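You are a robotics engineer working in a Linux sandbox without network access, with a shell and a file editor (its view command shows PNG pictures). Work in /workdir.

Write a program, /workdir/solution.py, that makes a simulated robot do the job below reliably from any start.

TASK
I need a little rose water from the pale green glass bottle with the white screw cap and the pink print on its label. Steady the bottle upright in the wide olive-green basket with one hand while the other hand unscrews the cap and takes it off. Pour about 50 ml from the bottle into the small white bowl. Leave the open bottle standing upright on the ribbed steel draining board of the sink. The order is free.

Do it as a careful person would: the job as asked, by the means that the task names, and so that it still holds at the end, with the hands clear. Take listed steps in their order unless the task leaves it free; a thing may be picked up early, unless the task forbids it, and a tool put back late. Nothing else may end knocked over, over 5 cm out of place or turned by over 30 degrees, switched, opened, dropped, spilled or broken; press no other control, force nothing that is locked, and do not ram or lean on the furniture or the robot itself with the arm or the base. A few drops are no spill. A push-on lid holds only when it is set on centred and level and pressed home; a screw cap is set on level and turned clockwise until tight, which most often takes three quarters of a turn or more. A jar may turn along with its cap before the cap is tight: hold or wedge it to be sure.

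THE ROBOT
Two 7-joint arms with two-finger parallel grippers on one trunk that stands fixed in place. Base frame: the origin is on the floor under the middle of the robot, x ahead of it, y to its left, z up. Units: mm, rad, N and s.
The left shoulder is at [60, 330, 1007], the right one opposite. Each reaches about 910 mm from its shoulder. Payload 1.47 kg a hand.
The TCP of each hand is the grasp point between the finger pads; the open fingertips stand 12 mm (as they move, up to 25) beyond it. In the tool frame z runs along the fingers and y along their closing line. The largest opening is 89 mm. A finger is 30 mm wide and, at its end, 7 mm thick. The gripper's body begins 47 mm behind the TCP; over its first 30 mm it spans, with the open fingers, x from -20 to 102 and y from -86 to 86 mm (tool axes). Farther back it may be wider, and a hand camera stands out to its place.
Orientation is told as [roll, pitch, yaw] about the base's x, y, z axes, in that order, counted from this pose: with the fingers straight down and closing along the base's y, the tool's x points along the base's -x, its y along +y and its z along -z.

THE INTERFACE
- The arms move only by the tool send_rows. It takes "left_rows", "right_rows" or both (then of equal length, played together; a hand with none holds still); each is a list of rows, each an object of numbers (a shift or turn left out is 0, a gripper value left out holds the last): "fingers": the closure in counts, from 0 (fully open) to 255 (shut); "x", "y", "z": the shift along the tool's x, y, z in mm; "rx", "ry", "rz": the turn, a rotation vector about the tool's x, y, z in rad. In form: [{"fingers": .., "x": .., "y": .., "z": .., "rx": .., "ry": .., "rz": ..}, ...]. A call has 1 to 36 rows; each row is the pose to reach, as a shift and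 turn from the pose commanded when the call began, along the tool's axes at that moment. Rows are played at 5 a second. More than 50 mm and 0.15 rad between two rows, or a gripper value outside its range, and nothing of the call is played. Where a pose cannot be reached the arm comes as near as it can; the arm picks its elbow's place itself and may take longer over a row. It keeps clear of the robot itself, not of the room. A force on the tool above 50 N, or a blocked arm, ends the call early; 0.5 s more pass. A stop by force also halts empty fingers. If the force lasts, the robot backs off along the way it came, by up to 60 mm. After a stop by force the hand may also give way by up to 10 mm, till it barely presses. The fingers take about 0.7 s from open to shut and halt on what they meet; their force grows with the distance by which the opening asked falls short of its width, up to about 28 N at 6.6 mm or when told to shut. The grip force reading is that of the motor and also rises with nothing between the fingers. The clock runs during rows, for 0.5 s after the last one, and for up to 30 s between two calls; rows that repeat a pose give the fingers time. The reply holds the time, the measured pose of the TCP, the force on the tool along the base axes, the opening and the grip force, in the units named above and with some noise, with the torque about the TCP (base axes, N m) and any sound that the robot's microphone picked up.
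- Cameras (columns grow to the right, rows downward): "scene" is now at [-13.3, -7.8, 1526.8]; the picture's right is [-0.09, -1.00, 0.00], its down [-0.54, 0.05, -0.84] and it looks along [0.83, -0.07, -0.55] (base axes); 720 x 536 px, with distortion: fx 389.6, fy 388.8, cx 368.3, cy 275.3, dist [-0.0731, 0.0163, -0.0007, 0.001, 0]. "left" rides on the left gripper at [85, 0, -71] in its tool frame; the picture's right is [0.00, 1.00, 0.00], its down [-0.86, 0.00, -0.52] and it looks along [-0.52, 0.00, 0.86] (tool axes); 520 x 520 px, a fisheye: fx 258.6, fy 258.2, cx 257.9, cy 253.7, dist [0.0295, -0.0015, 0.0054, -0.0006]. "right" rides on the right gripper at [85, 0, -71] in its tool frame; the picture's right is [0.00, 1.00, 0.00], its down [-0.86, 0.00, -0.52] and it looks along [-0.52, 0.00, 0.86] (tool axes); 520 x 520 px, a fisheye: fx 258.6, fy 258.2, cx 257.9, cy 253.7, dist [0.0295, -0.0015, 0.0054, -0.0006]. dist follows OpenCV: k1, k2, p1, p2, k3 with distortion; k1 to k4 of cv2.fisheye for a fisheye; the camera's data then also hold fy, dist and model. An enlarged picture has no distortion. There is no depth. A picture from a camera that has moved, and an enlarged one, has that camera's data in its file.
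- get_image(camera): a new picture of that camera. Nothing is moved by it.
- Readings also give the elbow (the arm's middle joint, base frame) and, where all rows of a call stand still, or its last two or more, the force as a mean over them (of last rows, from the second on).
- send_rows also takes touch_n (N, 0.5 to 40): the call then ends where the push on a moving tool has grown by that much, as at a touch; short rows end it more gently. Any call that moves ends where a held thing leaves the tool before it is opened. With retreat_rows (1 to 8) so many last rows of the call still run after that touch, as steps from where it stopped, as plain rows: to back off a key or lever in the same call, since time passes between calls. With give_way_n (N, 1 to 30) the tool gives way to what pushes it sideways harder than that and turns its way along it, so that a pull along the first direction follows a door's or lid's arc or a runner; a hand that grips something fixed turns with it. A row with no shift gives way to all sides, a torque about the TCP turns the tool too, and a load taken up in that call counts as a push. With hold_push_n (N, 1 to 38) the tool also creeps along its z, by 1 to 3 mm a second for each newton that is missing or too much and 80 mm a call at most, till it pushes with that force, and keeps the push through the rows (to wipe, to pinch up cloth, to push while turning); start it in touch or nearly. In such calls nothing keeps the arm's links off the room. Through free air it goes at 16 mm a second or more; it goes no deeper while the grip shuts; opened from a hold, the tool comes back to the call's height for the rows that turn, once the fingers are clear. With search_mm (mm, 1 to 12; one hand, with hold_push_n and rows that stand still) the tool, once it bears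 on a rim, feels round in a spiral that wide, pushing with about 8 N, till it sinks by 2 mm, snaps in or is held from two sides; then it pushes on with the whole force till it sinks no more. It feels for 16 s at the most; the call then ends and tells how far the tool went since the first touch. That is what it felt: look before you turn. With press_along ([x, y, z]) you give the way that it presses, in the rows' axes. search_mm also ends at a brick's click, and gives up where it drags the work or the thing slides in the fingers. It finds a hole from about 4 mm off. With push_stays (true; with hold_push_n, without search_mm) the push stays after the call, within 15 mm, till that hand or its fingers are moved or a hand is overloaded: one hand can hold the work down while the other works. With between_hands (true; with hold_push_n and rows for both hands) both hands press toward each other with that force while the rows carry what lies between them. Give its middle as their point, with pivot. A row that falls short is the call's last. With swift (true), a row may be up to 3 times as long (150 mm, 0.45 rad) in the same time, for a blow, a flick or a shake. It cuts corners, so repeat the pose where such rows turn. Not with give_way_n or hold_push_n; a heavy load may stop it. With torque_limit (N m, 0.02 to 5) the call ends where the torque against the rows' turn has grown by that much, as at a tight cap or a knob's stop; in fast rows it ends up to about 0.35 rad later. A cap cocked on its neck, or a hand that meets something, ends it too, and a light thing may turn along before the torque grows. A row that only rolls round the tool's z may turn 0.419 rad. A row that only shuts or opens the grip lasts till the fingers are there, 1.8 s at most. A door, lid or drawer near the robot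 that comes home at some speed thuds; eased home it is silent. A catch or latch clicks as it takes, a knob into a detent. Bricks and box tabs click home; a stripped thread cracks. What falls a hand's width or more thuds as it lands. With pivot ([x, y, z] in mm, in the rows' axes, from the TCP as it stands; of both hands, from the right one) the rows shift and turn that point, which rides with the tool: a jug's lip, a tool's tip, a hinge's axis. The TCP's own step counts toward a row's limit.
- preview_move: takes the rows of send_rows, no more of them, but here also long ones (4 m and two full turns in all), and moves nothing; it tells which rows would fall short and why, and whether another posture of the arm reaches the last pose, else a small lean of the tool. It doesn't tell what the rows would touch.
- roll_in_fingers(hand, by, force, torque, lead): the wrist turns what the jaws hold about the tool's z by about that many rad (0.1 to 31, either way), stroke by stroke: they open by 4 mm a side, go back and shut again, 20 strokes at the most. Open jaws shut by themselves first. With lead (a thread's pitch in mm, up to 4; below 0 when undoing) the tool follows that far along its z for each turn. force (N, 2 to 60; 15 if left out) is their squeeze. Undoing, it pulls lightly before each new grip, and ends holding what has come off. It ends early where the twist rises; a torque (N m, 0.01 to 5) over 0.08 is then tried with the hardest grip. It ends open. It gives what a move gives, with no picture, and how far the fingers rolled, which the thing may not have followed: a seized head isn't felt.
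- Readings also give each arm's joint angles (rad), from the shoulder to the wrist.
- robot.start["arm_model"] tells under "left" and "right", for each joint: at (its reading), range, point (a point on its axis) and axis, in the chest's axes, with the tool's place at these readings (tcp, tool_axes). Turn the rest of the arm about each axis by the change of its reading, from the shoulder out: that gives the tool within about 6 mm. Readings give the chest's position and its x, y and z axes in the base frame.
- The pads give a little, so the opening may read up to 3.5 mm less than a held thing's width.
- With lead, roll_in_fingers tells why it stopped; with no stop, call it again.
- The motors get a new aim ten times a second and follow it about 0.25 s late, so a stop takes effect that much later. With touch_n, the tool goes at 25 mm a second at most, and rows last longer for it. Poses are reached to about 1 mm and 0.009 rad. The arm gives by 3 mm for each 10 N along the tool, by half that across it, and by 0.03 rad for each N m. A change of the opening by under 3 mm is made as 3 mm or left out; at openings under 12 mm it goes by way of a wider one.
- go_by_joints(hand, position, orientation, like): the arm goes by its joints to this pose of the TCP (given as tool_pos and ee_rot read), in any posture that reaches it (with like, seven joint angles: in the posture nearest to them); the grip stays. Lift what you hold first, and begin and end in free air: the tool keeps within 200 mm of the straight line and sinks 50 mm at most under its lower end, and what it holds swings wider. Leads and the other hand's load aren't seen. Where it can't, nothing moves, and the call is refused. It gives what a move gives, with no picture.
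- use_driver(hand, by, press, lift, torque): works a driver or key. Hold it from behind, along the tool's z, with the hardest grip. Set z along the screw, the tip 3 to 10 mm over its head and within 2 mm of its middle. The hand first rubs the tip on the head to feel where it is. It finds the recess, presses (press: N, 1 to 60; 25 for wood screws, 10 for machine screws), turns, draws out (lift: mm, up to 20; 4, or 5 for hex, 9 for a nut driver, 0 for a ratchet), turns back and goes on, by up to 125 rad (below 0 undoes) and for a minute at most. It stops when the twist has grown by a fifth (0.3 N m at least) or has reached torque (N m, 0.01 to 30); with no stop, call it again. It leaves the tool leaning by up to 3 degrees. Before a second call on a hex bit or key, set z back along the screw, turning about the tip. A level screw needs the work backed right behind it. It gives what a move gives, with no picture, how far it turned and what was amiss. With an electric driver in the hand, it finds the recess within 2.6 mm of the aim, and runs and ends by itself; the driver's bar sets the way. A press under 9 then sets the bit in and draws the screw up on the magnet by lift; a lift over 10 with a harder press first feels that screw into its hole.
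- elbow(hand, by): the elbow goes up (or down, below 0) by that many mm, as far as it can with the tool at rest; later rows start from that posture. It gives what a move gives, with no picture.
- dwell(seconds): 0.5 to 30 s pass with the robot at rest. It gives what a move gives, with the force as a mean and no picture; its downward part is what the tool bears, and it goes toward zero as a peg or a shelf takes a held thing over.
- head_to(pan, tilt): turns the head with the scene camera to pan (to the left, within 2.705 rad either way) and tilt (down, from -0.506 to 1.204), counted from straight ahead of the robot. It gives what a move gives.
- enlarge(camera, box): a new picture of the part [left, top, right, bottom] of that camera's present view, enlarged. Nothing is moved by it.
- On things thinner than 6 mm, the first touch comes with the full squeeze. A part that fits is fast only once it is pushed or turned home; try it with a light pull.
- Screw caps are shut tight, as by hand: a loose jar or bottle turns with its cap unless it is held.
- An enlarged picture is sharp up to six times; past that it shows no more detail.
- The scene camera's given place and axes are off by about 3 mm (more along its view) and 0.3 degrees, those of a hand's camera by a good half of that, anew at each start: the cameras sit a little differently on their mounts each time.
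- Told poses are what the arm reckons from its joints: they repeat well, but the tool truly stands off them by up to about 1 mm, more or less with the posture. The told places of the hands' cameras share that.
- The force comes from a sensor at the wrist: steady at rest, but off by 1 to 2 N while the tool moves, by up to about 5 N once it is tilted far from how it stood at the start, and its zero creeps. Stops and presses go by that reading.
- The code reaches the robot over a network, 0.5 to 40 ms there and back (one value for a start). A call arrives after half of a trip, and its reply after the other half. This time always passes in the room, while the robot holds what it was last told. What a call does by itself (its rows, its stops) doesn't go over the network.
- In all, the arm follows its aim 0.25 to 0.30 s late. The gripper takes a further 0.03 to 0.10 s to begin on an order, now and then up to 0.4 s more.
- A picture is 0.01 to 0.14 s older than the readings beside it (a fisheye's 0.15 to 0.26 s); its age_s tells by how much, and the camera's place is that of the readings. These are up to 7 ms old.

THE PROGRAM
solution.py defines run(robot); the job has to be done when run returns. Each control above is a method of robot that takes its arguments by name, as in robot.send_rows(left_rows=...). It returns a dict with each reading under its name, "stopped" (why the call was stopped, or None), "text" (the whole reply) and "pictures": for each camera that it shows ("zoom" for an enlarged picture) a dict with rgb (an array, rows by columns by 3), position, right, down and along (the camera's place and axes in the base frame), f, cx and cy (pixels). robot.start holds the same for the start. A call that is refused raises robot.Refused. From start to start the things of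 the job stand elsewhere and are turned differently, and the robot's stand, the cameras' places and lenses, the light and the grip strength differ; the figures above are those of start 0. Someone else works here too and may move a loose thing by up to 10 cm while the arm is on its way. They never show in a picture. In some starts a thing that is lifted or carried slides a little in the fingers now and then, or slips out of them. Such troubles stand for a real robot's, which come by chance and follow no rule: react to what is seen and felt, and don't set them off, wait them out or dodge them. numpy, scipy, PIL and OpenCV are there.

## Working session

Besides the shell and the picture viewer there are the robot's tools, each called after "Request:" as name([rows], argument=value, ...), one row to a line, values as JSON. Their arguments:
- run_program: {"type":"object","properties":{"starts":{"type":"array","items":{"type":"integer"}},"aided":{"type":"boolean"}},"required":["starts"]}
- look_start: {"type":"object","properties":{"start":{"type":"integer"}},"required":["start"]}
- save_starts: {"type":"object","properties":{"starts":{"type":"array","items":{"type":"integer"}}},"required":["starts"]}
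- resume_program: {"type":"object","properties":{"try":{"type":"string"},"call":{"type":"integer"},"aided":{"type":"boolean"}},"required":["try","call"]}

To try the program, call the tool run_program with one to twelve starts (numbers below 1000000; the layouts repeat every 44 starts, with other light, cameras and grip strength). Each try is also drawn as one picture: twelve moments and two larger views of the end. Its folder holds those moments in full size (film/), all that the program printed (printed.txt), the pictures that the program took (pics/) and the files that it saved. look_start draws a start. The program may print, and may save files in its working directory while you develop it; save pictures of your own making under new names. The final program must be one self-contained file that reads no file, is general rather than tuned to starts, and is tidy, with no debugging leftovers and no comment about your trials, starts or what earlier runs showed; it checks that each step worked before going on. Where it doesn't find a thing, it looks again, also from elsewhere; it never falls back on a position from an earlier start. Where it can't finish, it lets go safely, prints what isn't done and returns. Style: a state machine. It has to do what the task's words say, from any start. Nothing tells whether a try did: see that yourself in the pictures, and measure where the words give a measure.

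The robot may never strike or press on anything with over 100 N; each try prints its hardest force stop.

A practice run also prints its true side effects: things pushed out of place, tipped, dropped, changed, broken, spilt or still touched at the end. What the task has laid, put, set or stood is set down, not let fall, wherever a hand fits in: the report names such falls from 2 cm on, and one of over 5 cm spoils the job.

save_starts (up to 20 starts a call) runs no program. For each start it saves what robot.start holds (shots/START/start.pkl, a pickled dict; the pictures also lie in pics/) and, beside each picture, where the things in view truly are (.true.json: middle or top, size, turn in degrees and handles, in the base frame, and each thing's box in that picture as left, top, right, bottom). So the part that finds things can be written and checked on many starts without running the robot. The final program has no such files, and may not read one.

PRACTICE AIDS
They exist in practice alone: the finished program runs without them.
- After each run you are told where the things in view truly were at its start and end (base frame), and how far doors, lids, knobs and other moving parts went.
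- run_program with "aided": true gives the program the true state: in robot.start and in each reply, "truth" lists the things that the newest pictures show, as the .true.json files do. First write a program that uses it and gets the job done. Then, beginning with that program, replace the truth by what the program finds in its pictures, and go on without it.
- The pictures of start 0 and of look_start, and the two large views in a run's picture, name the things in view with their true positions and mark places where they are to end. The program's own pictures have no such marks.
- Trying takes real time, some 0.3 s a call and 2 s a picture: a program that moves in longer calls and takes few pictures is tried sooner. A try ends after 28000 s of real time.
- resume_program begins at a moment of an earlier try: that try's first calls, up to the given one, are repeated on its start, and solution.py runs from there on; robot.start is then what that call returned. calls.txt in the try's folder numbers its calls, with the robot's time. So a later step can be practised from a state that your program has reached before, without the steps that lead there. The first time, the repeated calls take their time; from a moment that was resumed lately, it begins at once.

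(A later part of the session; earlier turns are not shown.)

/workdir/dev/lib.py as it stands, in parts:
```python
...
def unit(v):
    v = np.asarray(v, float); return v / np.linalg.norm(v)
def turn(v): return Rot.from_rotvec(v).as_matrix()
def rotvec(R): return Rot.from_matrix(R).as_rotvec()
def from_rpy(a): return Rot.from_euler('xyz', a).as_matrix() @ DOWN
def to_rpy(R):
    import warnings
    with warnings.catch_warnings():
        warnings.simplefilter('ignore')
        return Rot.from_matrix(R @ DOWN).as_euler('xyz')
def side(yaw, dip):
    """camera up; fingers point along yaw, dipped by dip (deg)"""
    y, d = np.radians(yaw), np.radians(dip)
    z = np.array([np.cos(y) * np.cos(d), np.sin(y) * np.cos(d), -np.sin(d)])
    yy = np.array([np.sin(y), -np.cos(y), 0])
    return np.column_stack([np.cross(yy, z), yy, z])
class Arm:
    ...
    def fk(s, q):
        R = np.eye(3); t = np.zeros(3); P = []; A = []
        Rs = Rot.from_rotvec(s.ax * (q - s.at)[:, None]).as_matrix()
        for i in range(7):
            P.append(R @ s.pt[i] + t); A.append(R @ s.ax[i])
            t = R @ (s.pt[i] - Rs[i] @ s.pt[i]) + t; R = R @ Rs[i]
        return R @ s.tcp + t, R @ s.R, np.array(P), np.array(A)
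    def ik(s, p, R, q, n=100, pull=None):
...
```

```bash
cd /workdir; cat >> dev/lib.py <<'E'
class Bot:
    def __init__(s, robot):
        s.r = robot; s.last = robot.start; s.arm = {}
        st = robot.start if 'arm_model' in robot.start else None
        if st: s.arm = {h: Arm(st, h) for h in ('left', 'right')}
        s.n = 0
    def do(s, name, **k):
        out = getattr(s.r, name)(**k)
        if 'left_tool_pos' in out: s.last = out
        return out
    def pose(s, h): return np.array(s.last[h + '_tool_pos'], float), from_rpy(s.last[h + '_ee_rot'])
    def q(s, h): return np.array(s.last[h + '_joint angles'])
    def rows(s, h, poses, fingers=None):
        p0, R0 = s.pose(h); out = []
        for p, R in poses:
            d = R0.T @ (p - p0); w = rotvec(R0.T @ R)
            r = dict(zip(('x', 'y', 'z', 'rx', 'ry', 'rz'), map(float, np.r_[d, w])))
            if fingers is not None: r['fingers'] = fingers
            out.append(r)
        return out
    def line(s, a, b, step=30, ang=0.1):
        w = rotvec(b[1] @ a[1].T)
        n = max(1, int(np.ceil(max(np.linalg.norm(b[0] - a[0]) / step, np.linalg.norm(w) / ang))))
        return [(a[0] + (b[0] - a[0]) * t, turn(w * t) @ a[1]) for t in np.arange(1, n + 1) / n]
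    def path(s, h, poses, fingers=None, **k):
        for i in range(0, len(poses), 36):
            out = s.do('send_rows', **{h + '_rows': s.rows(h, poses[i:i + 36], fingers)}, **k)
            if out['stopped']: print('STOP', out['stopped']); break
        return out
    def move(s, h, p, R=None, step=30, ang=0.1, fingers=None, **k):
        a = s.pose(h)
        return s.path(h, s.line(a, (np.array(p, float), a[1] if R is None else R), step, ang), fingers, **k)
    def grip(s, h, f): return s.do('send_rows', **{h + '_rows': [{'fingers': f}]})
    def save(s, name, pic):
        pickle.dump(pic, open(name + '.pkl', 'wb'))
    def shot(s, cam, name, box=None):
        out = s.do('get_image', camera=cam) if box is None else s.do('enlarge', camera=cam, box=[int(b) for b in box])
        pic = out['pictures'][cam if box is None else 'zoom']
        s.save(name, pic); return pic
def project(pic, P):
    P = np.atleast_2d(np.asarray(P, float)) - pic['position']
    C = P @ np.array([pic['right'], pic['down'], pic['along']]).T
    K = np.array([[pic['f'], 0, pic['cx']], [0, pic.get('fy', pic['f']), pic['cy']], [0, 0, 1]])
    if pic.get('model') == 'fisheye':
        r = np.hypot(C[:, 0], C[:, 1]) + 1e-9; th = np.arctan2(r, C[:, 2]); k = pic['dist']
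        d = th * (1 + k[0] * th**2 + k[1] * th**4 + k[2] * th**6 + k[3] * th**8)
        return C[:, :2] * (d / r)[:, None] * [K[0, 0], K[1, 1]] + K[:2, 2]
    return cv2.projectPoints(C, np.zeros(3), np.zeros(3), K, np.asarray(pic.get('dist', np.zeros(5)), float))[0][:, 0]
def ray(pic, uv):
    uv = np.atleast_2d(np.asarray(uv, float))
    K = np.array([[pic['f'], 0, pic['cx']], [0, pic.get('fy', pic['f']), pic['cy']], [0, 0, 1]])
    if pic.get('model') == 'fisheye': n = cv2.fisheye.undistortPoints(uv[:, None], K, np.asarray(pic['dist'], float))[:, 0]
    else: n = cv2.undistortPoints(uv[:, None], K, np.asarray(pic.get('dist', np.zeros(5)), float))[:, 0]
    d = np.c_[n, np.ones(len(n))] @ np.array([pic['right'], pic['down'], pic['along']])
    return d / np.linalg.norm(d, axis=1)[:, None]
def on_z(pic, uv, z):
    d = ray(pic, uv); return pic['position'] + d * ((z - pic['position'][2]) / d[:, 2])[:, None]
def tri(*obs):
    A = np.zeros((3, 3)); b = np.zeros(3)
    for pic, uv in obs:
        d = ray(pic, uv)[0]; M = np.eye(3) - np.outer(d, d); A += M; b += M @ pic['position']
    return np.linalg.solve(A, b)
def box_at(pic, P, half):
    uv = project(pic, P)[0]; h = half * pic['f'] / np.linalg.norm(np.array(P) - pic['position'])
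    return [uv[0] - h, uv[1] - h, uv[0] + h, uv[1] + h]
E
cat > dev/e1.py <<'E'
def run(robot):
    b = Bot(robot)
    for h, p, R, like in (('right', [430, -380, 1180], side(25, 25), [0, 0, 0, 2, 0, 0, 0]), ('left', [430, 380, 1150], side(-25, 25), [0, 0, 0, 2, 0, 0, 0])):
        q, ok = b.arm[h].ik(np.array(p, float), R, np.array([0.5, -0.3, 0, 2.3, 0, -0.3, 0.]))
        print(h, q, ok)
        try:
            o = b.do('go_by_joints', hand=h, position=p, orientation=[float(x) for x in to_rpy(R)], like=[float(x) for x in q])
            print(o['text'])
        except robot.Refused as e: print('refused', e)
    o = b.do('head_to', pan=0.0, tilt=0.6); print(o['text'], o['pictures'].keys())
    sc = b.shot('scene', 'scene'); b.shot('left', 'left'); b.shot('right', 'right')
    z = b.shot('scene', 'zb', box_at(sc, [760, -60, 1010], 170)); print({k: v for k, v in z.items() if k != 'rgb'}, z['rgb'].shape)
    b.shot('scene', 'zc', box_at(sc, [760, -60, 1110], 70))
    b.shot('scene', 'zw', box_at(sc, [800, 260, 950], 260))
    b.shot('scene', 'zd', box_at(sc, [800, -260, 900], 260))
    for i in range(6):
        o = b.do('dwell', seconds=[0.5, 0.5, 2, 2, 10, 10][i]); print(o['time_s'], o['left_contact_force'], o['left_wrist_torque'], o['right_contact_force'], o['right_wrist_torque'])
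    print(o['text']); print(o.keys())
E
cat dev/lib.py dev/e1.py > solution.py
```

```text
(no output)
```

Request:
run_program(starts=[0], aided=true)

```text
start 0: the program ran to its end; ended at 35 s after 16 calls; force stops 0; side effects: none; picture: runs/004_start0/film.png
truly, at the start (base frame, mm): bottle of rose water middle [760.0, -60.0, 1018.0], turned -90.0 degrees; white bowl middle [727.0, 260.0, 920.0], turned 134.0 degrees; draining board top [740.0, -200.0, 890.0], turned -90.0 degrees; lid middle [760.0, -60.0, 1137.0], turned -90.0 degrees
truly, at the end (base frame, mm): bottle of rose water middle [760.0, -60.0, 1018.0], turned -90.0 degrees; white bowl middle [727.0, 260.0, 920.0], turned 134.0 degrees; draining board top [740.0, -200.0, 890.0], turned -90.0 degrees; teapot lid middle [755.0, 493.0, 927.0], turned -90.0 degrees; china teapot middle [754.0, 498.0, 868.0], turned 100.0 degrees
5, -0.756, 2.733, -0.363, 0.489, -0.391]
left_elbow: [-155.1, 498.1, 1125.9]
right_tool_pos: [430.1, -380.2, 1180.4]
right_ee_rot: [-0.004, 1.138, -2.707]
right_contact_force: [0.3, -0.2, 0.3]
right_wrist_torque: [-0.01, 0.02, 0.08]
right_grip_width: 88.8
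right_grasp_force: 0.1
right_joint angles: [0.358, -1.136, -0.56, 2.665, 0.126, 0.517, -0.702]
right_elbow: [-162.1, -443.0, 1171.3]
chest position: [-0.0, 0.0, 1007.0]
chest axes: [[1.0, 0.0, 0.0], [0.0, 1.0, 0.0], [0.0, 0.0, 1.0]]
head pan, tilt: [0.0, 0.6] dict_keys([])
{'position': array([ -13.6,   -0. , 1524.7]), 'right': array([ 0., -1.,  0.]), 'down': array([-0.566,  0.   , -0.825]), 'along': array([ 0.825,  0.   , -0.566]), 'f': 1469.1, 'cx': 266.1, 'cy': 293.8, 'age_s': 0.038} (540, 720, 3)
8.0 [0.3, 0.4, 0.4] [0.0, 0.08, -0.08] [0.7, -0.2, 0.1] [0.01, 0.02, 0.1]
9.0 [0.4, 0.4, 0.4] [0.0, 0.07, -0.08] [0.6, 0.0, 0.1] [-0.01, 0.03, 0.07]
11.6 [0.3, 0.5, 0.4] [-0.01, 0.07, -0.09] [0.6, -0.1, 0.1] [-0.01, 0.02, 0.08]
14.1 [0.4, 0.5, 0.4] [-0.01, 0.09, -0.1] [0.4, -0.3, 0.3] [-0.01, 0.03, 0.09]
24.6 [0.4, 0.5, 0.5] [-0.01, 0.09, -0.09] [0.5, 0.0, 0.3] [-0.03, 0.03, 0.06]
35.1 [0.4, 0.5, 0.6] [0.0, 0.1, -0.09] [0.4, 0.0, 0.2] [-0.02, 0.02, 0.06]
time_s: 35.1
left_tool_pos: [430.3, 379.6, 1149.8]
left_ee_rot: [0.005, 1.133, 2.709]
left_contact_force: [0.4, 0.5, 0.6]
left_mean force: [0.35, 0.47, 0.46]
left_wrist_torque: [0.0, 0.1, -0.09]
left_grip_width: 88.8
left_grasp_force: 0.0
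left_joint angles: [0.532, -1.285, -0.756, 2.733, -0.363, 0.489, -0.391]
left_elbow: [-155.1, 498.1, 1125.9]
right_tool_pos: [430.1, -380.2, 1180.4]
right_ee_rot: [-0.004, 1.138, -2.707]
right_contact_force: [0.4, 0.0, 0.2]
right_mean force: [0.42, -0.1, 0.12]
right_wrist_torque: [-0.02, 0.02, 0.06]
right_grip_width: 88.8
right_grasp_force: 0.1
right_joint angles: [0.358, -1.136, -0.56, 2.665, 0.126, 0.517, -0.702]
right_elbow: [-162.1, -443.0, 1171.3]
chest position: [-0.0, 0.0, 1007.0]
chest axes: [[1.0, 0.0, 0.0], [0.0, 1.0, 0.0], [0.0, 0.0, 1.0]]
head pan, tilt: [0.0, 0.6]
dict_keys(['stopped', 'text', 'time_s', 'left_tool_pos', 'left_ee_rot', 'left_contact_force', 'left_mean force', 'left_wrist_torque', 'left_grip_width', 'left_grasp_force', 'left_joint angles', 'left_elbow', 'right_tool_pos', 'right_ee_rot', 'right_contact_force', 'right_mean force', 'right_wrist_torque', 'right_grip_width', 'right_grasp_force', 'right_joint angles', 'right_elbow', 'chest position', 'chest axes', 'head pan, tilt', 'truth', 'pictures'])
```

```bash
cd /workdir; ls -R runs/004_start0 | head -50; cat runs/004_start0/calls.txt; head -5 runs/004_start0/printed.txt
cat > dev/mont.py <<'E'
import sys,pickle,numpy as np,cv2
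def load(f):
    if f.endswith('.pkl'): return pickle.load(open(f,'rb'))['rgb'][:,:,::-1].copy()
    return cv2.imread(f)
def mont(fs,out,cols,h=540):
    ims=[load(f) if isinstance(f,str) else f for f in fs]
    ims=[cv2.resize(i,(int(i.shape[1]*h/i.shape[0]),h),interpolation=cv2.INTER_AREA if i.shape[0]>h else cv2.INTER_CUBIC) for i in ims]
    w=max(i.shape[1] for i in ims); rows=-(-len(ims)//cols)
    M=np.zeros((rows*h,cols*w,3),np.uint8)
    for k,i in enumerate(ims): M[k//cols*h:k//cols*h+h,k%cols*w:k%cols*w+i.shape[1]]=i
    cv2.imwrite(out,M)
if __name__=='__main__': mont(sys.argv[4:],sys.argv[1],int(sys.argv[2]),int(sys.argv[3]))
E
cd runs/004_start0; python3 ../../dev/mont.py ../../pics/a.png 2 540 $(find . -name scene.pkl) $(find . -name zb.pkl) $(find . -name zw.pkl) $(find . -name zd.pkl);  python3 ../../dev/mont.py ../../pics/b.png 3 520 $(find . -name left.pkl) $(find . -name right.pkl) $(find . -name zc.pkl)
```

```text
runs/004_start0:
calls.txt
film
film.png
left.pkl
pics
printed.txt
right.pkl
scene.pkl
solution.py
zb.pkl
zc.pkl
zd.pkl
zw.pkl

runs/004_start0/film:
00_0s.png
01_6s.png
02_6s.png
03_7s.png
04_7s.png
05_14s.png
06_14s.png
07_25s.png
08_25s.png
09_35s.png
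10_35s.png
11_35s.png

runs/004_start0/pics:
000_left.json
000_left.png
000_right.json
000_right.png
000_scene.json
000_scene.png
005_scene.json
005_scene.png
006_left.json
006_left.png
007_right.json
007_right.png
008_zoom.json
008_zoom.png
009_zoom.json
009_zoom.png
010_zoom.json
010_zoom.png
011_zoom.json
011_zoom.png
1 2.7 s go_by_joints
2 5.7 s go_by_joints
3 6.8 s head_to
4 6.8 s get_image
5 6.9 s get_image
6 6.9 s get_image
7 6.9 s enlarge
8 6.9 s enlarge
9 7.0 s enlarge
10 7.0 s enlarge
11 8.0 s dwell
12 9.0 s dwell
13 11.6 s dwell
14 14.1 s dwell
15 24.6 s dwell
16 35.1 s dwell
right [ 0.569 -1.277 -0.707  2.655 -0.363  0.549 -0.343] True
time_s: 2.7
left_tool_pos: [289.6, 136.9, 1312.1]
left_ee_rot: [0.0, 0.0, 0.0]
left_contact_force: [0.0, 0.2, 0.0]
```

View /workdir/pics/a.png

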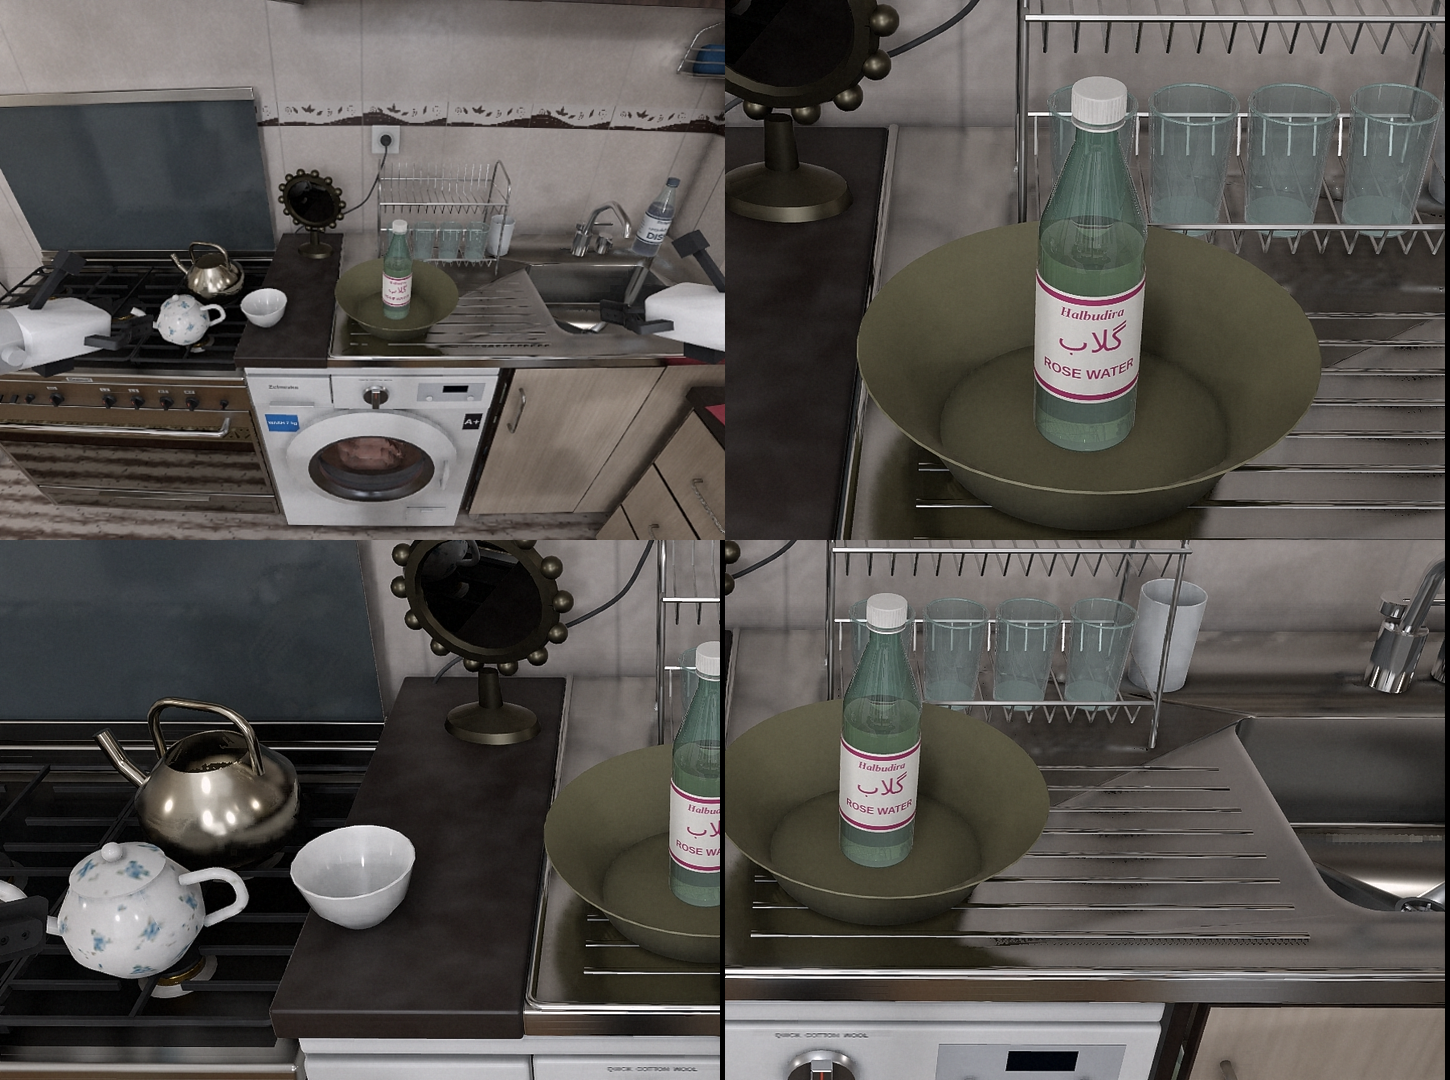

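View /workdir/pics/b.png

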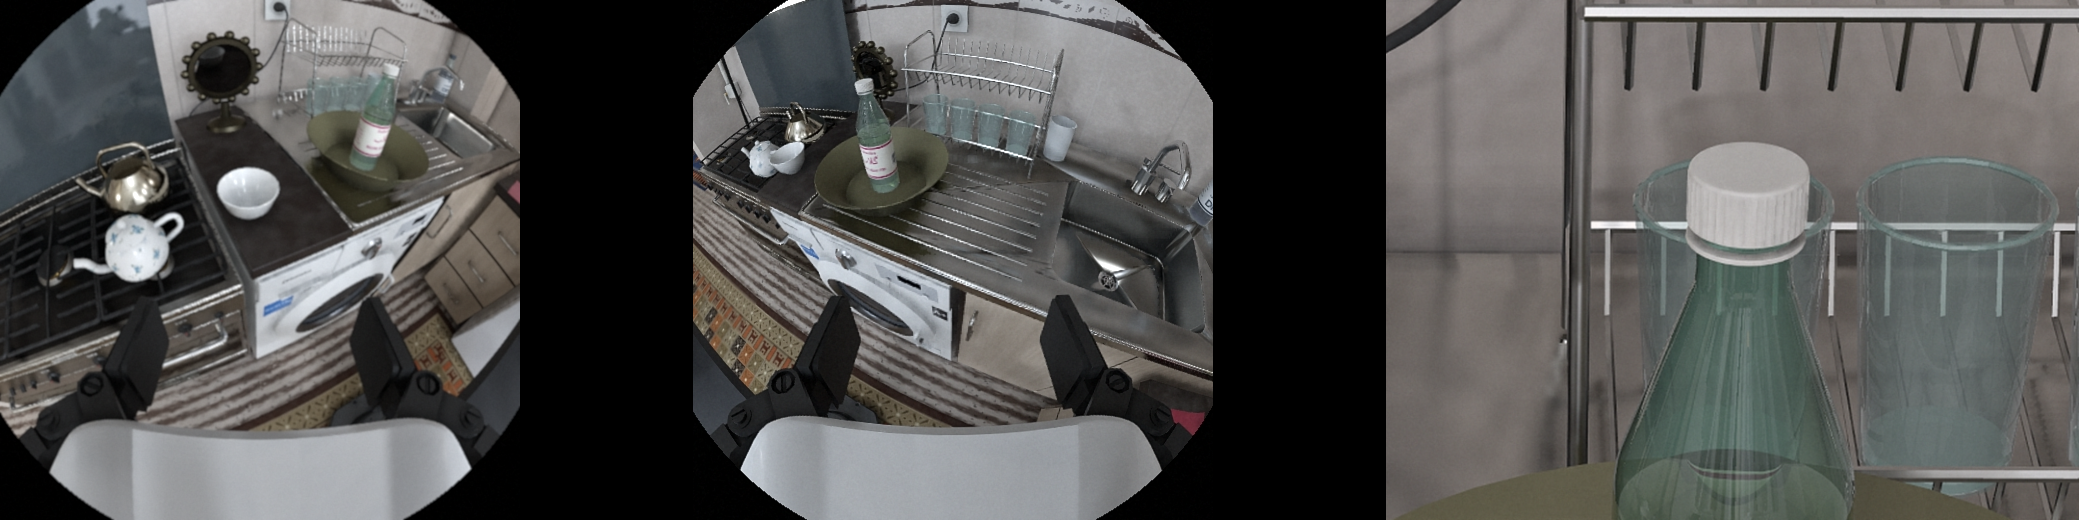

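```bash
cd /workdir/dev; cat > m1.py <<'E'
from lib import *
from scipy.optimize import least_squares
D='../runs/004_start0/'
P={n:pickle.load(open(D+n+'.pkl','rb')) for n in 'scene left right zb zc zw zd'.split()}
for n in P: print(n,P[n]['rgb'].shape,P[n]['f'])
print('cap top proj',project(P['zc'],[760,-60,1145]),project(P['left'],[760,-60,1145]),project(P['right'],[760,-60,1145]))
# basket rim
rim=np.array([(858-725,340),(1321-725,355),(1090-725,493),(1000-725,229),(1190-725,230),(900-725,430),(1270-725,450)])
for z in (950,960,970,980,990,1000):
    W=on_z(P['zb'],rim,z)[:,:2]
    r=least_squares(lambda c:np.linalg.norm(W-c[:2],axis=1)-c[2],[760,-60,150]); print(z,r.x,r.fun)
rimr=np.array([(815-693,180),(948-693,155),(880-693,208)])
for z in (950,960,970,980,990,1000):
    W=on_z(P['right'],rimr,z)[:,:2]; print(z,np.linalg.norm(W-[760,-60],axis=1))
print('counter',on_z(P['zw'],[(272,1010-540),(522,1010-540),(405,678-540),(565,678-540)],890))
print('mirror foot',on_z(P['zw'],[(445,728-540),(539,728-540),(492,745-540)],890))
print('ribs',on_z(P['zd'],[(752-725,935-540),(1308-725,937-540),(1292-725,909-540),(1278-725,882-540),(1265-725,856-540),(1252-725,833-540),(1240-725,811-540),(1228-725,789-540),(1217-725,769-540)],891))
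print('sink',on_z(P['zd'],[(1240-725,725-540),(1335-725,890-540),(1152-725,748-540),(1000-725,970-540)],890))
print('kettle top',tri((P['zw'],(205,702-540)),(P['left'],(122,145))))
print('teapot knob',tri((P['zw'],(112,850-540)),(P['left'],(134,237))))
print('teapot handle',tri((P['zw'],(245,892-540)),(P['left'],(181,217))))
print('mirror centre',tri((P['zw'],(482,585-540)),(P['left'],(223,67))))
print('socket',tri((P['scene'],(385,140)),(P['right'],(955-693,19))))
def axis_z(pic,uv,c=(760,-60)):
    d=ray(pic,uv)[0]; o=pic['position']; t=((np.array(c)-o[:2])@d[:2])/(d[:2]@d[:2]); p=o+t*d; 
    return p[2],np.linalg.norm(p[:2]-c)
s=540/520
for n,a,b in [('cap top',(1688,166),(1809,166)),('cap bot',(1686,222),(1808,222)),('collar',(1686,238),(1806,238)),('neck',(1696,268),(1791,268)),('n2',(1692,285),(1793,285)),('sh',(1625,450),(1848,450)),('b',(1616,500),(1853,500))]:
    print(n,[axis_z(P['zc'],((u-1386)*s,v*s)) for u,v in (a,b)])
for n,a,b in [('label top',(1038,275),(1146,275)),('label bot',(1035,372),(1138,372)),('foot',(1036,425),(1135,425))]:
    print(n,[axis_z(P['zb'],((u-725),v)) for u,v in (a,b)])
E
python3 m1.py
```

```text
scene (536, 720, 3) 389.6
left (520, 520, 3) 258.6
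right (520, 520, 3) 258.6
zb (540, 720, 3) 1469.1
zc (540, 720, 3) 3371.5
zw (540, 720, 3) 1040.1
zd (540, 720, 3) 1075.3
cap top proj [[365.54  154.803]] [[391.229  66.928]] [[172.282  81.9  ]]
950 [773.082 -65.524 152.73 ] [ 0.949 -1.991 -0.504 -4.329  4.639  1.409 -0.174]
960 [759.394 -64.384 150.073] [ 0.932 -1.956 -0.495 -4.253  4.559  1.384 -0.171]
970 [745.705 -63.243 147.415] [ 0.916 -1.921 -0.486 -4.178  4.478  1.36  -0.168]
980 [732.016 -62.103 144.758] [ 0.899 -1.887 -0.477 -4.103  4.397  1.335 -0.165]
990 [718.328 -60.963 142.1  ] [ 0.883 -1.852 -0.468 -4.027  4.317  1.311 -0.162]
1000 [704.639 -59.823 139.442] [ 0.866 -1.818 -0.46  -3.952  4.236  1.286 -0.159]
950 [160.262 148.455 132.546]
960 [154.525 145.775 142.855]
970 [150.218 144.568 153.2  ]
980 [147.466 144.868 163.576]
990 [146.356 146.668 173.977]
1000 [146.927 149.914 184.398]
counter [[ 597.002  304.199  890.   ]
 [ 597.022   96.868  890.   ]
 [1179.588  301.91   890.   ]
 [1179.609   95.303  890.   ]]
mirror foot [[1053.555  230.889  890.   ]
 [1053.567  118.902  890.   ]
 [1015.039  170.411  890.   ]]
ribs [[ 640.393   46.678  891.   ]
 [ 638.079 -416.628  891.   ]
 [ 672.085 -415.925  891.   ]
 [ 706.956 -416.469  891.   ]
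 [ 742.65  -417.466  891.   ]
 [ 776.117 -416.993  891.   ]
 [ 809.937 -416.934  891.   ]
 [ 845.68  -416.872  891.   ]
 [ 879.982 -416.719  891.   ]]
sink [[ 963.79  -468.149  890.   ]
 [ 697.524 -463.43   890.   ]
 [ 919.477 -361.114  890.   ]
 [ 601.503 -154.748  890.   ]]
kettle top [959.962 463.834 979.981]
teapot knob [704.299 466.266 963.149]
teapot handle [784.975 388.743 866.687]
mirror centre [1077.017  175.602 1063.922]
socket [1159.734  -50.399 1211.024]
cap top [(np.float64(1139.6946028415389), np.float64(12.959889969541672)), (np.float64(1141.0356726437099), np.float64(18.80423348627408))]
cap bot [(np.float64(1123.180196321432), np.float64(12.97994302464732)), (np.float64(1124.6178905716606), np.float64(19.393694099017917))]
collar [(np.float64(1118.398964477844), np.float64(12.833180633225835)), (np.float64(1119.8315016785239), np.float64(19.109925207781785))]
neck [(np.float64(1109.4234007724297), np.float64(9.870406433490295)), (np.float64(1110.5797342107749), np.float64(15.570533866832484))]
n2 [(np.float64(1104.2221063773789), np.float64(10.780171351390955)), (np.float64(1105.4686243788854), np.float64(16.358064091261216))]
sh [(np.float64(1051.8279274361564), np.float64(27.801253581448083)), (np.float64(1055.055359769022), np.float64(34.08746192684739))]
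b [(np.float64(1035.3252055169896), np.float64(30.006333034224188)), (np.float64(1038.918293129224), np.float64(36.43563234249406))]
label top [(np.float64(1007.8945497430657), np.float64(30.38515219325113)), (np.float64(1011.8286086590798), np.float64(37.65034821014777))]
label bot [(np.float64(930.5178908626159), np.float64(30.983155536320687)), (np.float64(934.9487814078263), np.float64(36.96121382121322))]
foot [(np.float64(885.0858521978241), np.float64(29.537833765349415)), (np.float64(889.9296226407454), np.float64(37.47626408100578))]
```

```bash
cd /workdir; cat > dev/k2.py <<'E'
from lib import *
st=pickle.load(open('../shots/0/start.pkl','rb'))
L,Rr=Arm(st,'left'),Arm(st,'right')
rng=np.random.default_rng(0)
def sols(a,p,R,n=60):
    out=[]
    for t in range(n):
        q,ok=a.ik(np.array(p,float),R,rng.uniform(a.rng[:,0],a.rng[:,1])*0.7,80)
        if ok:
            P=a.fk(q)[2]; out.append((q,P[3],P[5]))
    return sorted(out,key=lambda o:o[0][6])
for q,e,w in sols(L,[760,-60,1008],side(-35,3),40): print(q.round(2),e.round(),w.round())
E
cd dev; python3 k2.py
```

```text
[ 0.65  0.68 -0.21  1.44  2.88  0.52 -2.79] [ 245.  202. 1202.] [ 546.   58. 1092.]
[ 0.73  0.7  -0.31  1.45  2.88  0.53 -2.73] [ 239.  191. 1200.] [ 544.   54. 1090.]
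[ 0.88  0.74 -0.51  1.46  2.88  0.56 -2.59] [ 227.  169. 1194.] [ 538.   47. 1086.]
[ 1.11  0.86 -0.84  1.47  2.9   0.61 -2.34] [ 205.  128. 1171.] [ 529.   35. 1074.]
[ 1.13  0.88 -0.87  1.48  2.9   0.62 -2.32] [ 203.  124. 1168.] [ 528.   34. 1072.]
[-0.18  1.41  1.42  1.52  0.08 -0.71 -1.41] [ 355.  331. 1045.] [ 515.   20. 1009.]
[ 3.02 -1.22 -2.02  1.53 -0.02 -0.7  -0.99] [ 347.  317. 1086.] [520.  30. 980.]
[-2.63 -0.92  3.02  1.47 -0.25 -0.79  0.26] [ 294.  207. 1143.] [566. 100. 948.]
[-2.5  -0.95  2.78  1.45 -0.26 -0.82  0.47] [ 284.  184. 1137.] [575. 111. 953.]
[-2.48 -0.96  2.75  1.45 -0.26 -0.82  0.49] [ 283.  181. 1136.] [576. 113. 954.]
[ 0.69  0.97 -0.45  1.45 -0.26 -0.83  0.54] [ 281.  176. 1134.] [578. 115. 956.]
[ 0.7   0.97 -0.45  1.45 -0.26 -0.83  0.54] [ 281.  175. 1133.] [578. 116. 956.]
[-0.29  2.03  2.    1.43 -2.89  0.5   0.73] [335. 362. 897.] [585. 125. 965.]
[ 0.82  1.04 -0.69  1.43 -0.25 -0.86  0.75] [ 271.  154. 1120.] [585. 125. 965.]
[ 0.91  1.13 -0.92  1.41 -0.23 -0.88  0.96] [ 264.  135. 1102.] [592. 134. 977.]
[ 0.98  1.24 -1.13  1.4  -0.2  -0.91  1.16] [ 258.  119. 1079.] [597. 139. 991.]
[-0.05  0.84  0.75  1.39  2.97  0.41  2.76] [ 305.  307. 1175.] [ 577.  102. 1092.]
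[0.14 0.73 0.47 1.41 2.93 0.44 3.02] [ 286.  274. 1193.] [ 566.   86. 1096.]
```

```bash
cd /workdir; cat > dev/e2.py <<'E'
def rep(b, h, tag=''):
    o = b.last
    print(tag, o['time_s'], h, o[h+'_tool_pos'], 'F', o[h+'_contact_force'], o.get(h+'_mean force'), 'T', o[h+'_wrist_torque'], 'w', o[h+'_grip_width'], o[h+'_grasp_force'], 'q', o[h+'_joint angles'], o['stopped'])
def goj(b, h, p, R, seed):
    q, ok = b.arm[h].ik(np.array(p, float), R, np.array(seed, float))
    o = b.do('go_by_joints', hand=h, position=[float(x) for x in p], orientation=[float(x) for x in to_rpy(R)], like=[float(x) for x in q])
    print('asked', q, ok); rep(b, h, 'goj')
def run(robot):
    b = Bot(robot)
    B = np.array([760, -60, 0.])
    goj(b, 'right', [480, -330, 1220], side(25, 20), [0.3, -0.8, -0.3, 2.3, 0, 0.3, 0.])
    RL = side(-35, 3)
    G = B + [0, 0, 1008]
    goj(b, 'left', G - 150 * RL[:, 2] + [0, 0, 80], RL, [-0.2, 0.5, 0.7, 2.0, 0, -0.7, -0.7])
    b.do('head_to', pan=0.0, tilt=0.55)
    b.shot('scene', 'scene1'); b.shot('left', 'left1')
    b.move('left', G - 100 * RL[:, 2]); rep(b, 'left')
    b.shot('left', 'left2')
    b.move('left', G, step=15, touch_n=8); rep(b, 'left')
    b.do('dwell', seconds=1); rep(b, 'left')
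    b.grip('left', 255); rep(b, 'left', 'grip')
    b.shot('left', 'left3')
    C = B + [0, 0, 1145]
    RR = side(0, 20)
    b.move('right', C - 110 * RR[:, 2], RR); rep(b, 'right')
    b.shot('right', 'right1')
    b.move('right', C, RR, step=15, touch_n=8, fingers=100); rep(b, 'right')
    b.shot('right', 'right2')
    sc = b.shot('scene', 'scene2'); b.shot('scene', 'z1', box_at(sc, C - [0, 0, 60], 130))
    for k in range(10):
        b.grip('right', 255); rep(b, 'right', 'grip')
        if k == 0: b.shot('right', 'right3'); b.shot('scene', 'z2', box_at(sc, C - [0, 0, 10], 60))
        for a in (10, 30, 60):
            b.move('right', C + [0, 0, 0.4 * a / 60], side(a, 20)); rep(b, 'right', 'turn%d' % a)
        rep(b, 'left', '   ')
        f0 = b.last['right_contact_force'][2]
        b.move('right', C + [0, 0, 3.4], side(60, 20)); rep(b, 'right', 'pull')
        b.shot('scene', 'zz%d' % k, box_at(sc, C - [0, 0, 10], 60))
        print([t for t in b.last['truth'] if 'lid' == t['name']] if isinstance(b.last['truth'], list) else b.last['truth'])
        if b.last['right_contact_force'][2] - f0 > -1.5 and b.last['right_contact_force'][2] > -1.5:
            print('free?'); b.move('right', C + [0, 0, 30], side(60, 20), step=5, touch_n=6); rep(b, 'right', 'lift')
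            if not b.last['stopped']: break
        b.move('right', C, side(60, 20))
        b.grip('right', 110)
        b.move('right', C, side(0, 20), ang=0.14); rep(b, 'right', 'back')
    b.shot('scene', 'z3', box_at(sc, C - [0, 0, 10], 60)); b.shot('right', 'right4'); b.shot('left', 'left4')
E
cat dev/lib.py dev/e2.py > solution.py
```

```text
(no output)
```

Request:
run_program(starts=[0], aided=true)

```text
start 0: the program ran to its end; ended at 35 s after 29 calls; force stops 0; side effects: herb basket was pushed out of place; herb basket is still touched; bottle rose water is still touched; picture: runs/005_start0/film.png
truly, at the start (base frame, mm): bottle of rose water middle [760.0, -60.0, 1018.0], turned -90.0 degrees; white bowl middle [727.0, 260.0, 920.0], turned 134.0 degrees; draining board top [740.0, -200.0, 890.0], turned -90.0 degrees; lid middle [760.0, -60.0, 1137.0], turned -90.0 degrees
truly, at the end (base frame, mm): bottle of rose water middle [806.0, -96.0, 1018.0], turned -101.0 degrees; white bowl middle [727.0, 260.0, 920.0], turned 134.0 degrees; draining board top [740.0, -200.0, 890.0], turned -90.0 degrees; lid middle [806.0, -96.0, 1137.0], turned -101.0 degrees; herb basket middle [806.0, -98.0, 929.0], turned -94.0 degrees; tumbler middle [999.0, -74.0, 963.0], turned -40.0 degrees; tumbler middle [999.0, -152.0, 963.0], turned -26.0 degrees; programme dial middle [596.0, -10.0, 765.0], turned to 0.0 degrees (shut 0.0, open 120.0); tumbler middle [1000.0, -228.0, 963.0], turned -132.0 degrees; washer power key middle [600.0, -140.0, 755.0], slid to -0.0 (shut 0.0, open 3.0); dish rack middle [1030.0, -190.0, 1039.0], turned -90.0 degrees; washer start key middle [600.0, -240.0, 755.0], slid to -0.0 (shut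 0.0, open 3.0); tumbler middle [1001.0, -307.0, 963.0], turned -26.0 degrees; detergent drawer middle [667.0, 194.0, 763.0], slid to 0.0 (shut 0.0, open 160.0); table mirror middle [1070.0, 180.0, 1027.0], turned -102.0 degrees; plug of the gas range middle [1182.0, -40.0, 1210.0], turned -90.0 degrees
truly, parts that move: programme dial turns from 0 (shut) to 120 (open) degrees: 0 at the start, 0 to 0 on the way, 0 at the end; detergent drawer slides from 0 (shut) to 160 (open) mm: 0 at the start, 0 to 0 on the way, 0 at the end; washer power key slides from 0 (shut) to 3 (open) mm: -0 at the start, -0 to -0 on the way, -0 at the end; washer start key slides from 0 (shut) to 3 (open) mm: -0 at the start, -0 to -0 on the way, -0 at the end
 [0.3, 0.2, 0.5] None T [-0.04, 0.05, 0.02] w 88.8 0.2 q [0.606, -0.998, -0.579, 2.587, -0.042, 0.288, -0.468] None
asked [-0.387  0.487  0.942  2.212 -0.115 -0.855 -0.32 ] True
goj 7.1 left [637.2, 25.4, 1095.4] F [0.5, 0.6, 0.7] None T [0.05, 0.09, -0.13] w 88.8 0.0 q [-0.63, 1.166, 1.642, 2.183, 0.305, -0.922, -1.393] None
 9.6 left [677.5, -3.4, 1013.3] F [0.2, 0.7, 0.1] None T [0.0, 0.02, -0.13] w 88.8 0.0 q [-0.468, 1.368, 1.471, 2.016, 0.07, -0.915, -1.391] None
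 14.2 left [760.3, -59.0, 1008.0] F [-1.1, 2.1, 1.4] None T [0.14, 0.19, -0.13] w 88.8 0.1 q [-0.183, 1.401, 1.407, 1.525, 0.084, -0.705, -1.403] None
 15.7 left [760.3, -58.8, 1008.0] F [-1.1, 1.4, 1.4] [-1.01, 1.62, 1.4] T [0.11, 0.18, -0.1] w 88.8 0.0 q [-0.183, 1.405, 1.408, 1.525, 0.08, -0.707, -1.403] None
grip 17.0 left [760.3, -59.4, 1007.7] F [-1.2, 1.4, 0.3] [-1.31, 1.78, 0.81] T [0.05, 0.09, -0.12] w 0.0 22.7 q [-0.178, 1.407, 1.407, 1.522, 0.077, -0.714, -1.4] None
 20.1 right [658.1, -61.4, 1182.9] F [0.5, -0.3, 0.4] None T [-0.01, 0.07, 0.08] w 88.8 0.0 q [-1.262, -0.599, 1.515, 1.977, 0.037, 0.056, 0.613] None
 25.0 right [760.9, -59.5, 1145.0] F [0.5, -0.3, 0.2] None T [-0.01, 0.05, 0.07] w 54.0 0.0 q [-1.862, -0.675, 2.009, 1.644, 0.054, 0.028, 0.585] None
grip 26.2 right [760.6, -59.5, 1144.7] F [0.4, -0.1, 0.3] [0.26, -0.1, 0.32] T [-0.02, 0.05, 0.06] w 0.0 22.7 q [-1.862, -0.675, 2.009, 1.646, 0.054, 0.026, 0.585] None
turn10 27.4 right [759.6, -60.4, 1145.9] F [0.6, -0.3, 0.6] None T [-0.03, 0.09, 0.09] w 0.0 22.3 q [-2.117, -0.483, 2.354, 1.698, -0.035, -0.112, 0.391] None
turn30 30.2 right [759.3, -59.4, 1144.7] F [0.6, 0.0, 0.3] None T [-0.03, 0.03, 0.07] w 0.0 21.9 q [-1.939, -0.613, 2.046, 1.536, 1.834, 0.469, -1.421] None
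turn60 31.9 right [760.7, -60.3, 1145.9] F [0.5, -0.2, 0.3] None T [0.0, 0.02, 0.11] w 0.0 22.5 q [-2.311, -0.66, 2.143, 1.354, 1.798, 1.168, -1.587] None
    31.9 left [760.3, -59.5, 1008.2] F [-0.8, 1.6, 1.0] None T [0.04, 0.1, -0.12] w 0.0 22.4 q [-0.176, 1.403, 1.405, 1.52, 0.077, -0.714, -1.398] None
pull 32.7 right [759.6, -60.4, 1147.6] F [0.7, -0.2, 0.2] None T [0.0, 0.01, 0.13] w 0.0 22.2 q [-2.304, -0.654, 2.142, 1.361, 1.799, 1.164, -1.595] None
[{'name': 'lid', 'centre': [806.0, -96.0, 1137.0], 'size': [32.0, 32.0, 16.0], 'yaw': -101.0, 'tilt': 0, 'foot_top_z': [1129.0, 1146.0]}]
free?
lift 34.4 right [759.9, -60.0, 1175.7] F [0.7, 0.1, 0.1] None T [0.0, 0.0, 0.09] w 0.0 22.1 q [-2.328, -0.637, 2.154, 1.304, 1.763, 1.166, -1.534] None
```

```bash
cd /workdir/runs/005_start0; python3 ../../dev/mont.py ../../pics/a.png 3 450 scene1.pkl left1.pkl left2.pkl left3.pkl scene2.pkl z1.pkl
```

```text
(no output)
```

View /workdir/pics/a.png

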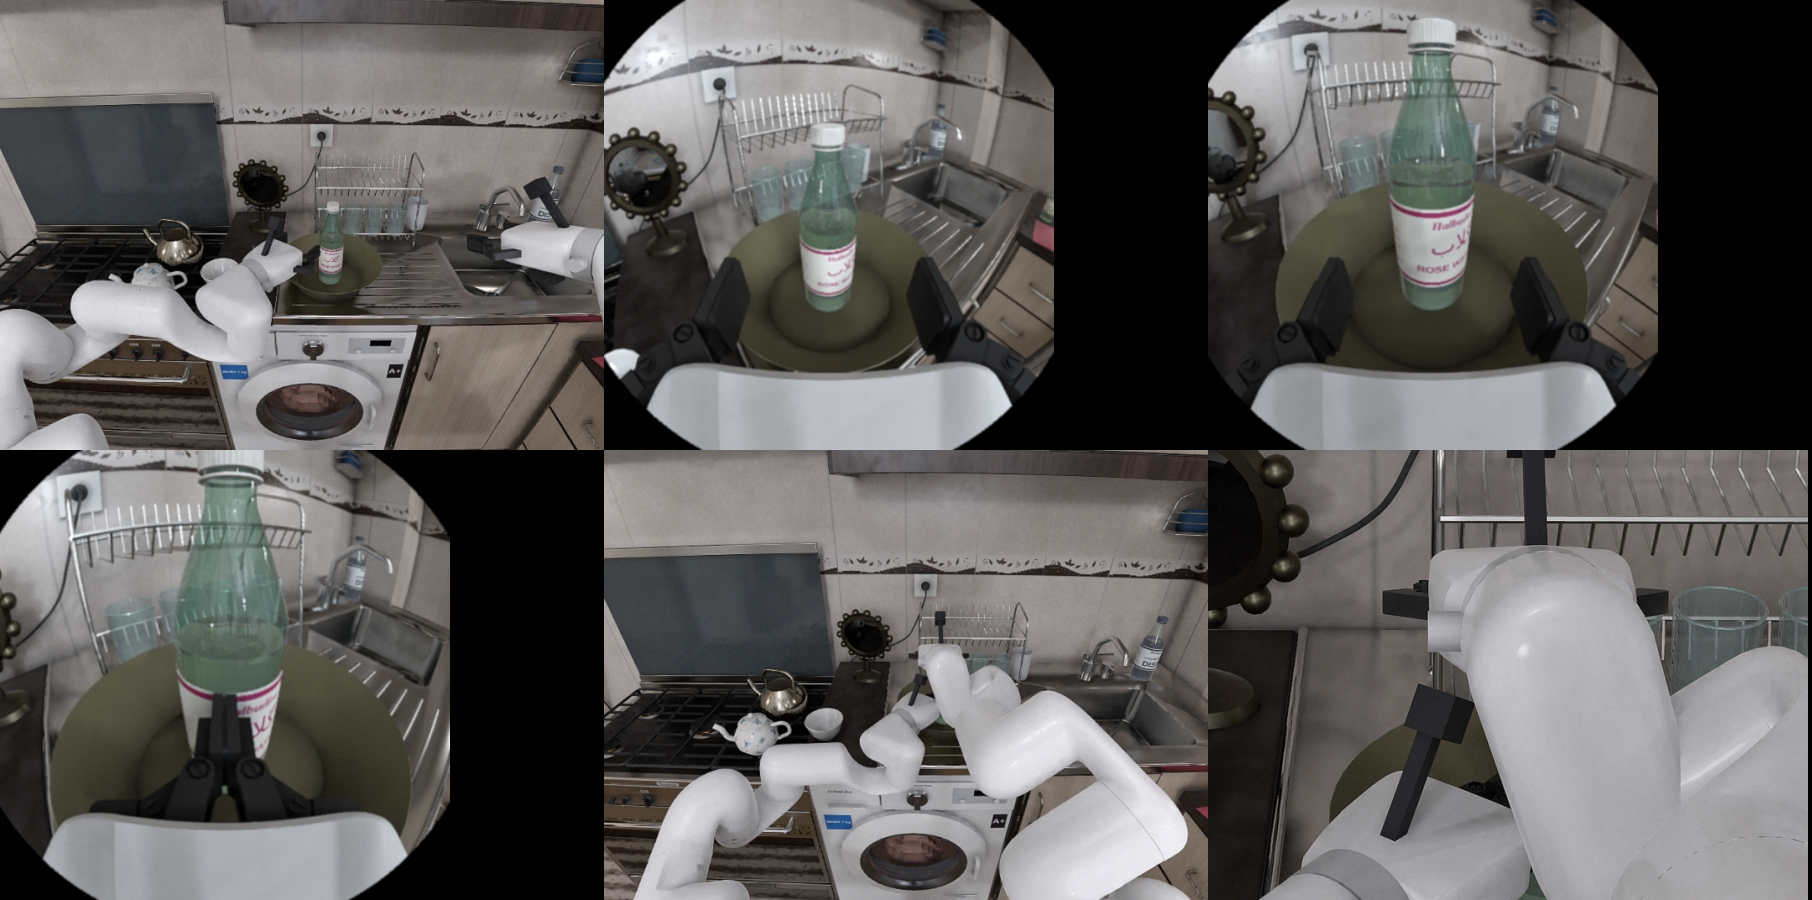

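```bash
cd /workdir; cat >> dev/lib.py <<'E'
def rep(b, h, tag=''):
    o = b.last
    print(tag, o['time_s'], h[0], o[h+'_tool_pos'], 'F', o[h+'_contact_force'], o.get(h+'_mean force') or '', 'T', o[h+'_wrist_torque'], 'w', o[h+'_grip_width'], o[h+'_grasp_force'], 'q', np.round(o[h+'_joint angles'], 2).tolist(), o['stopped'] or '')
def goj(b, h, p, R, seed):
    q, ok = b.arm[h].ik(np.array(p, float), R, np.array(seed, float))
    o = b.do('go_by_joints', hand=h, position=[float(x) for x in p], orientation=[float(x) for x in to_rpy(R)], like=[float(x) for x in q])
    print('asked', q.round(2), ok); rep(b, h, 'goj')
def truth(b, name):
    return next((t for t in b.last.get('truth', []) if t['name'].startswith(name)), None)
E
cat > dev/e3.py <<'E'
def run(robot):
    b = Bot(robot)
    goj(b, 'right', [430, -480, 1220], side(0, 20), [0.3, -0.8, -0.3, 2.3, 0, 0.3, 0.])
    b.do('head_to', pan=0.2, tilt=0.5)
    p = np.array([520, -20, 1230.]); c = np.array([-13, 0, 1527.])
    z = np.array([0, -1., 0]); y = -unit((p - c) * [1, 0, 1]); R = np.column_stack([np.cross(y, z), y, z]); print(R)
    goj(b, 'left', p, R, [-0.5, 0.5, 0.7, 2.0, 0, -0.7, -0.7])
    sc = b.shot('scene', 'scene1'); b.shot('scene', 'z1', box_at(sc, p - 130 * z, 170))
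    pickle.dump({k: v for k, v in b.last.items() if k != 'pictures'}, open('st1.pk', 'wb'))
    R2 = R @ turn([0, 0, -np.pi / 2])
    b.move('left', p, R2, ang=0.14); rep(b, 'left')
    sc = b.shot('scene', 'scene2'); b.shot('scene', 'z2', box_at(sc, p - 130 * z, 170))
    pickle.dump({k: v for k, v in b.last.items() if k != 'pictures'}, open('st2.pk', 'wb'))
    b.grip('left', 60); rep(b, 'left'); b.shot('scene', 'z3', box_at(sc, p - 130 * z, 170))
    b.grip('left', 163); rep(b, 'left'); b.shot('scene', 'z4', box_at(sc, p - 130 * z, 170))
E
cat dev/lib.py dev/e3.py > solution.py
```

```text
(no output)
```

Request:
run_program(starts=[0])

```text
start 0: the program ran to its end; ended at 12 s after 12 calls; force stops 0; side effects: none; picture: runs/006_start0/film.png
truly, at the start (base frame, mm): bottle of rose water middle [760.0, -60.0, 1018.0], turned -90.0 degrees; white bowl middle [727.0, 260.0, 920.0], turned 134.0 degrees; draining board top [740.0, -200.0, 890.0], turned -90.0 degrees; lid middle [760.0, -60.0, 1137.0], turned -90.0 degrees
truly, at the end (base frame, mm): bottle of rose water middle [760.0, -60.0, 1018.0], turned -90.0 degrees; white bowl middle [727.0, 260.0, 920.0], turned 134.0 degrees; draining board top [740.0, -200.0, 890.0], turned -90.0 degrees; lid middle [760.0, -60.0, 1137.0], turned -90.0 degrees; herb basket middle [760.0, -60.0, 929.0], turned -90.0 degrees
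asked [ 0.16 -1.07 -0.53  2.64 -0.18  0.3  -0.3 ] True
goj 2.7 r [430.3, -480.1, 1220.2] F [0.4, 0.4, 0.5]  T [-0.04, 0.07, -0.01] w 88.8 0.2 q [-0.02, -1.0, -0.36, 2.64, 0.32, 0.31, -0.67] 
[[ 0.487 -0.874  0.   ]
 [ 0.     0.    -1.   ]
 [ 0.874  0.487  0.   ]]
asked [-0.8   1.52  1.97  2.   -0.57  0.46 -0.22] True
goj 6.8 l [520.1, -19.7, 1230.6] F [0.3, 1.0, 0.1]  T [0.01, 0.0, -0.07] w 88.8 0.1 q [-1.22, 0.23, 1.61, 1.91, 1.5, 1.12, -1.42] 
 9.8 l [520.1, -20.1, 1229.5] F [0.3, 1.0, -0.2]  T [-0.01, 0.0, -0.04] w 88.8 0.1 q [-1.22, 0.21, 1.61, 1.91, 1.5, 1.13, 0.15] 
 10.8 l [520.0, -20.1, 1229.5] F [0.2, 1.0, -0.1] [0.19, 0.98, -0.03] T [0.0, 0.0, -0.04] w 68.0 0.2 q [-1.22, 0.21, 1.61, 1.91, 1.5, 1.13, 0.15] 
 12.0 l [520.0, -20.1, 1229.4] F [0.2, 1.1, 0.1] [0.18, 0.99, -0.03] T [0.02, 0.0, -0.03] w 32.0 0.1 q [-1.22, 0.21, 1.61, 1.91, 1.5, 1.13, 0.15]
```

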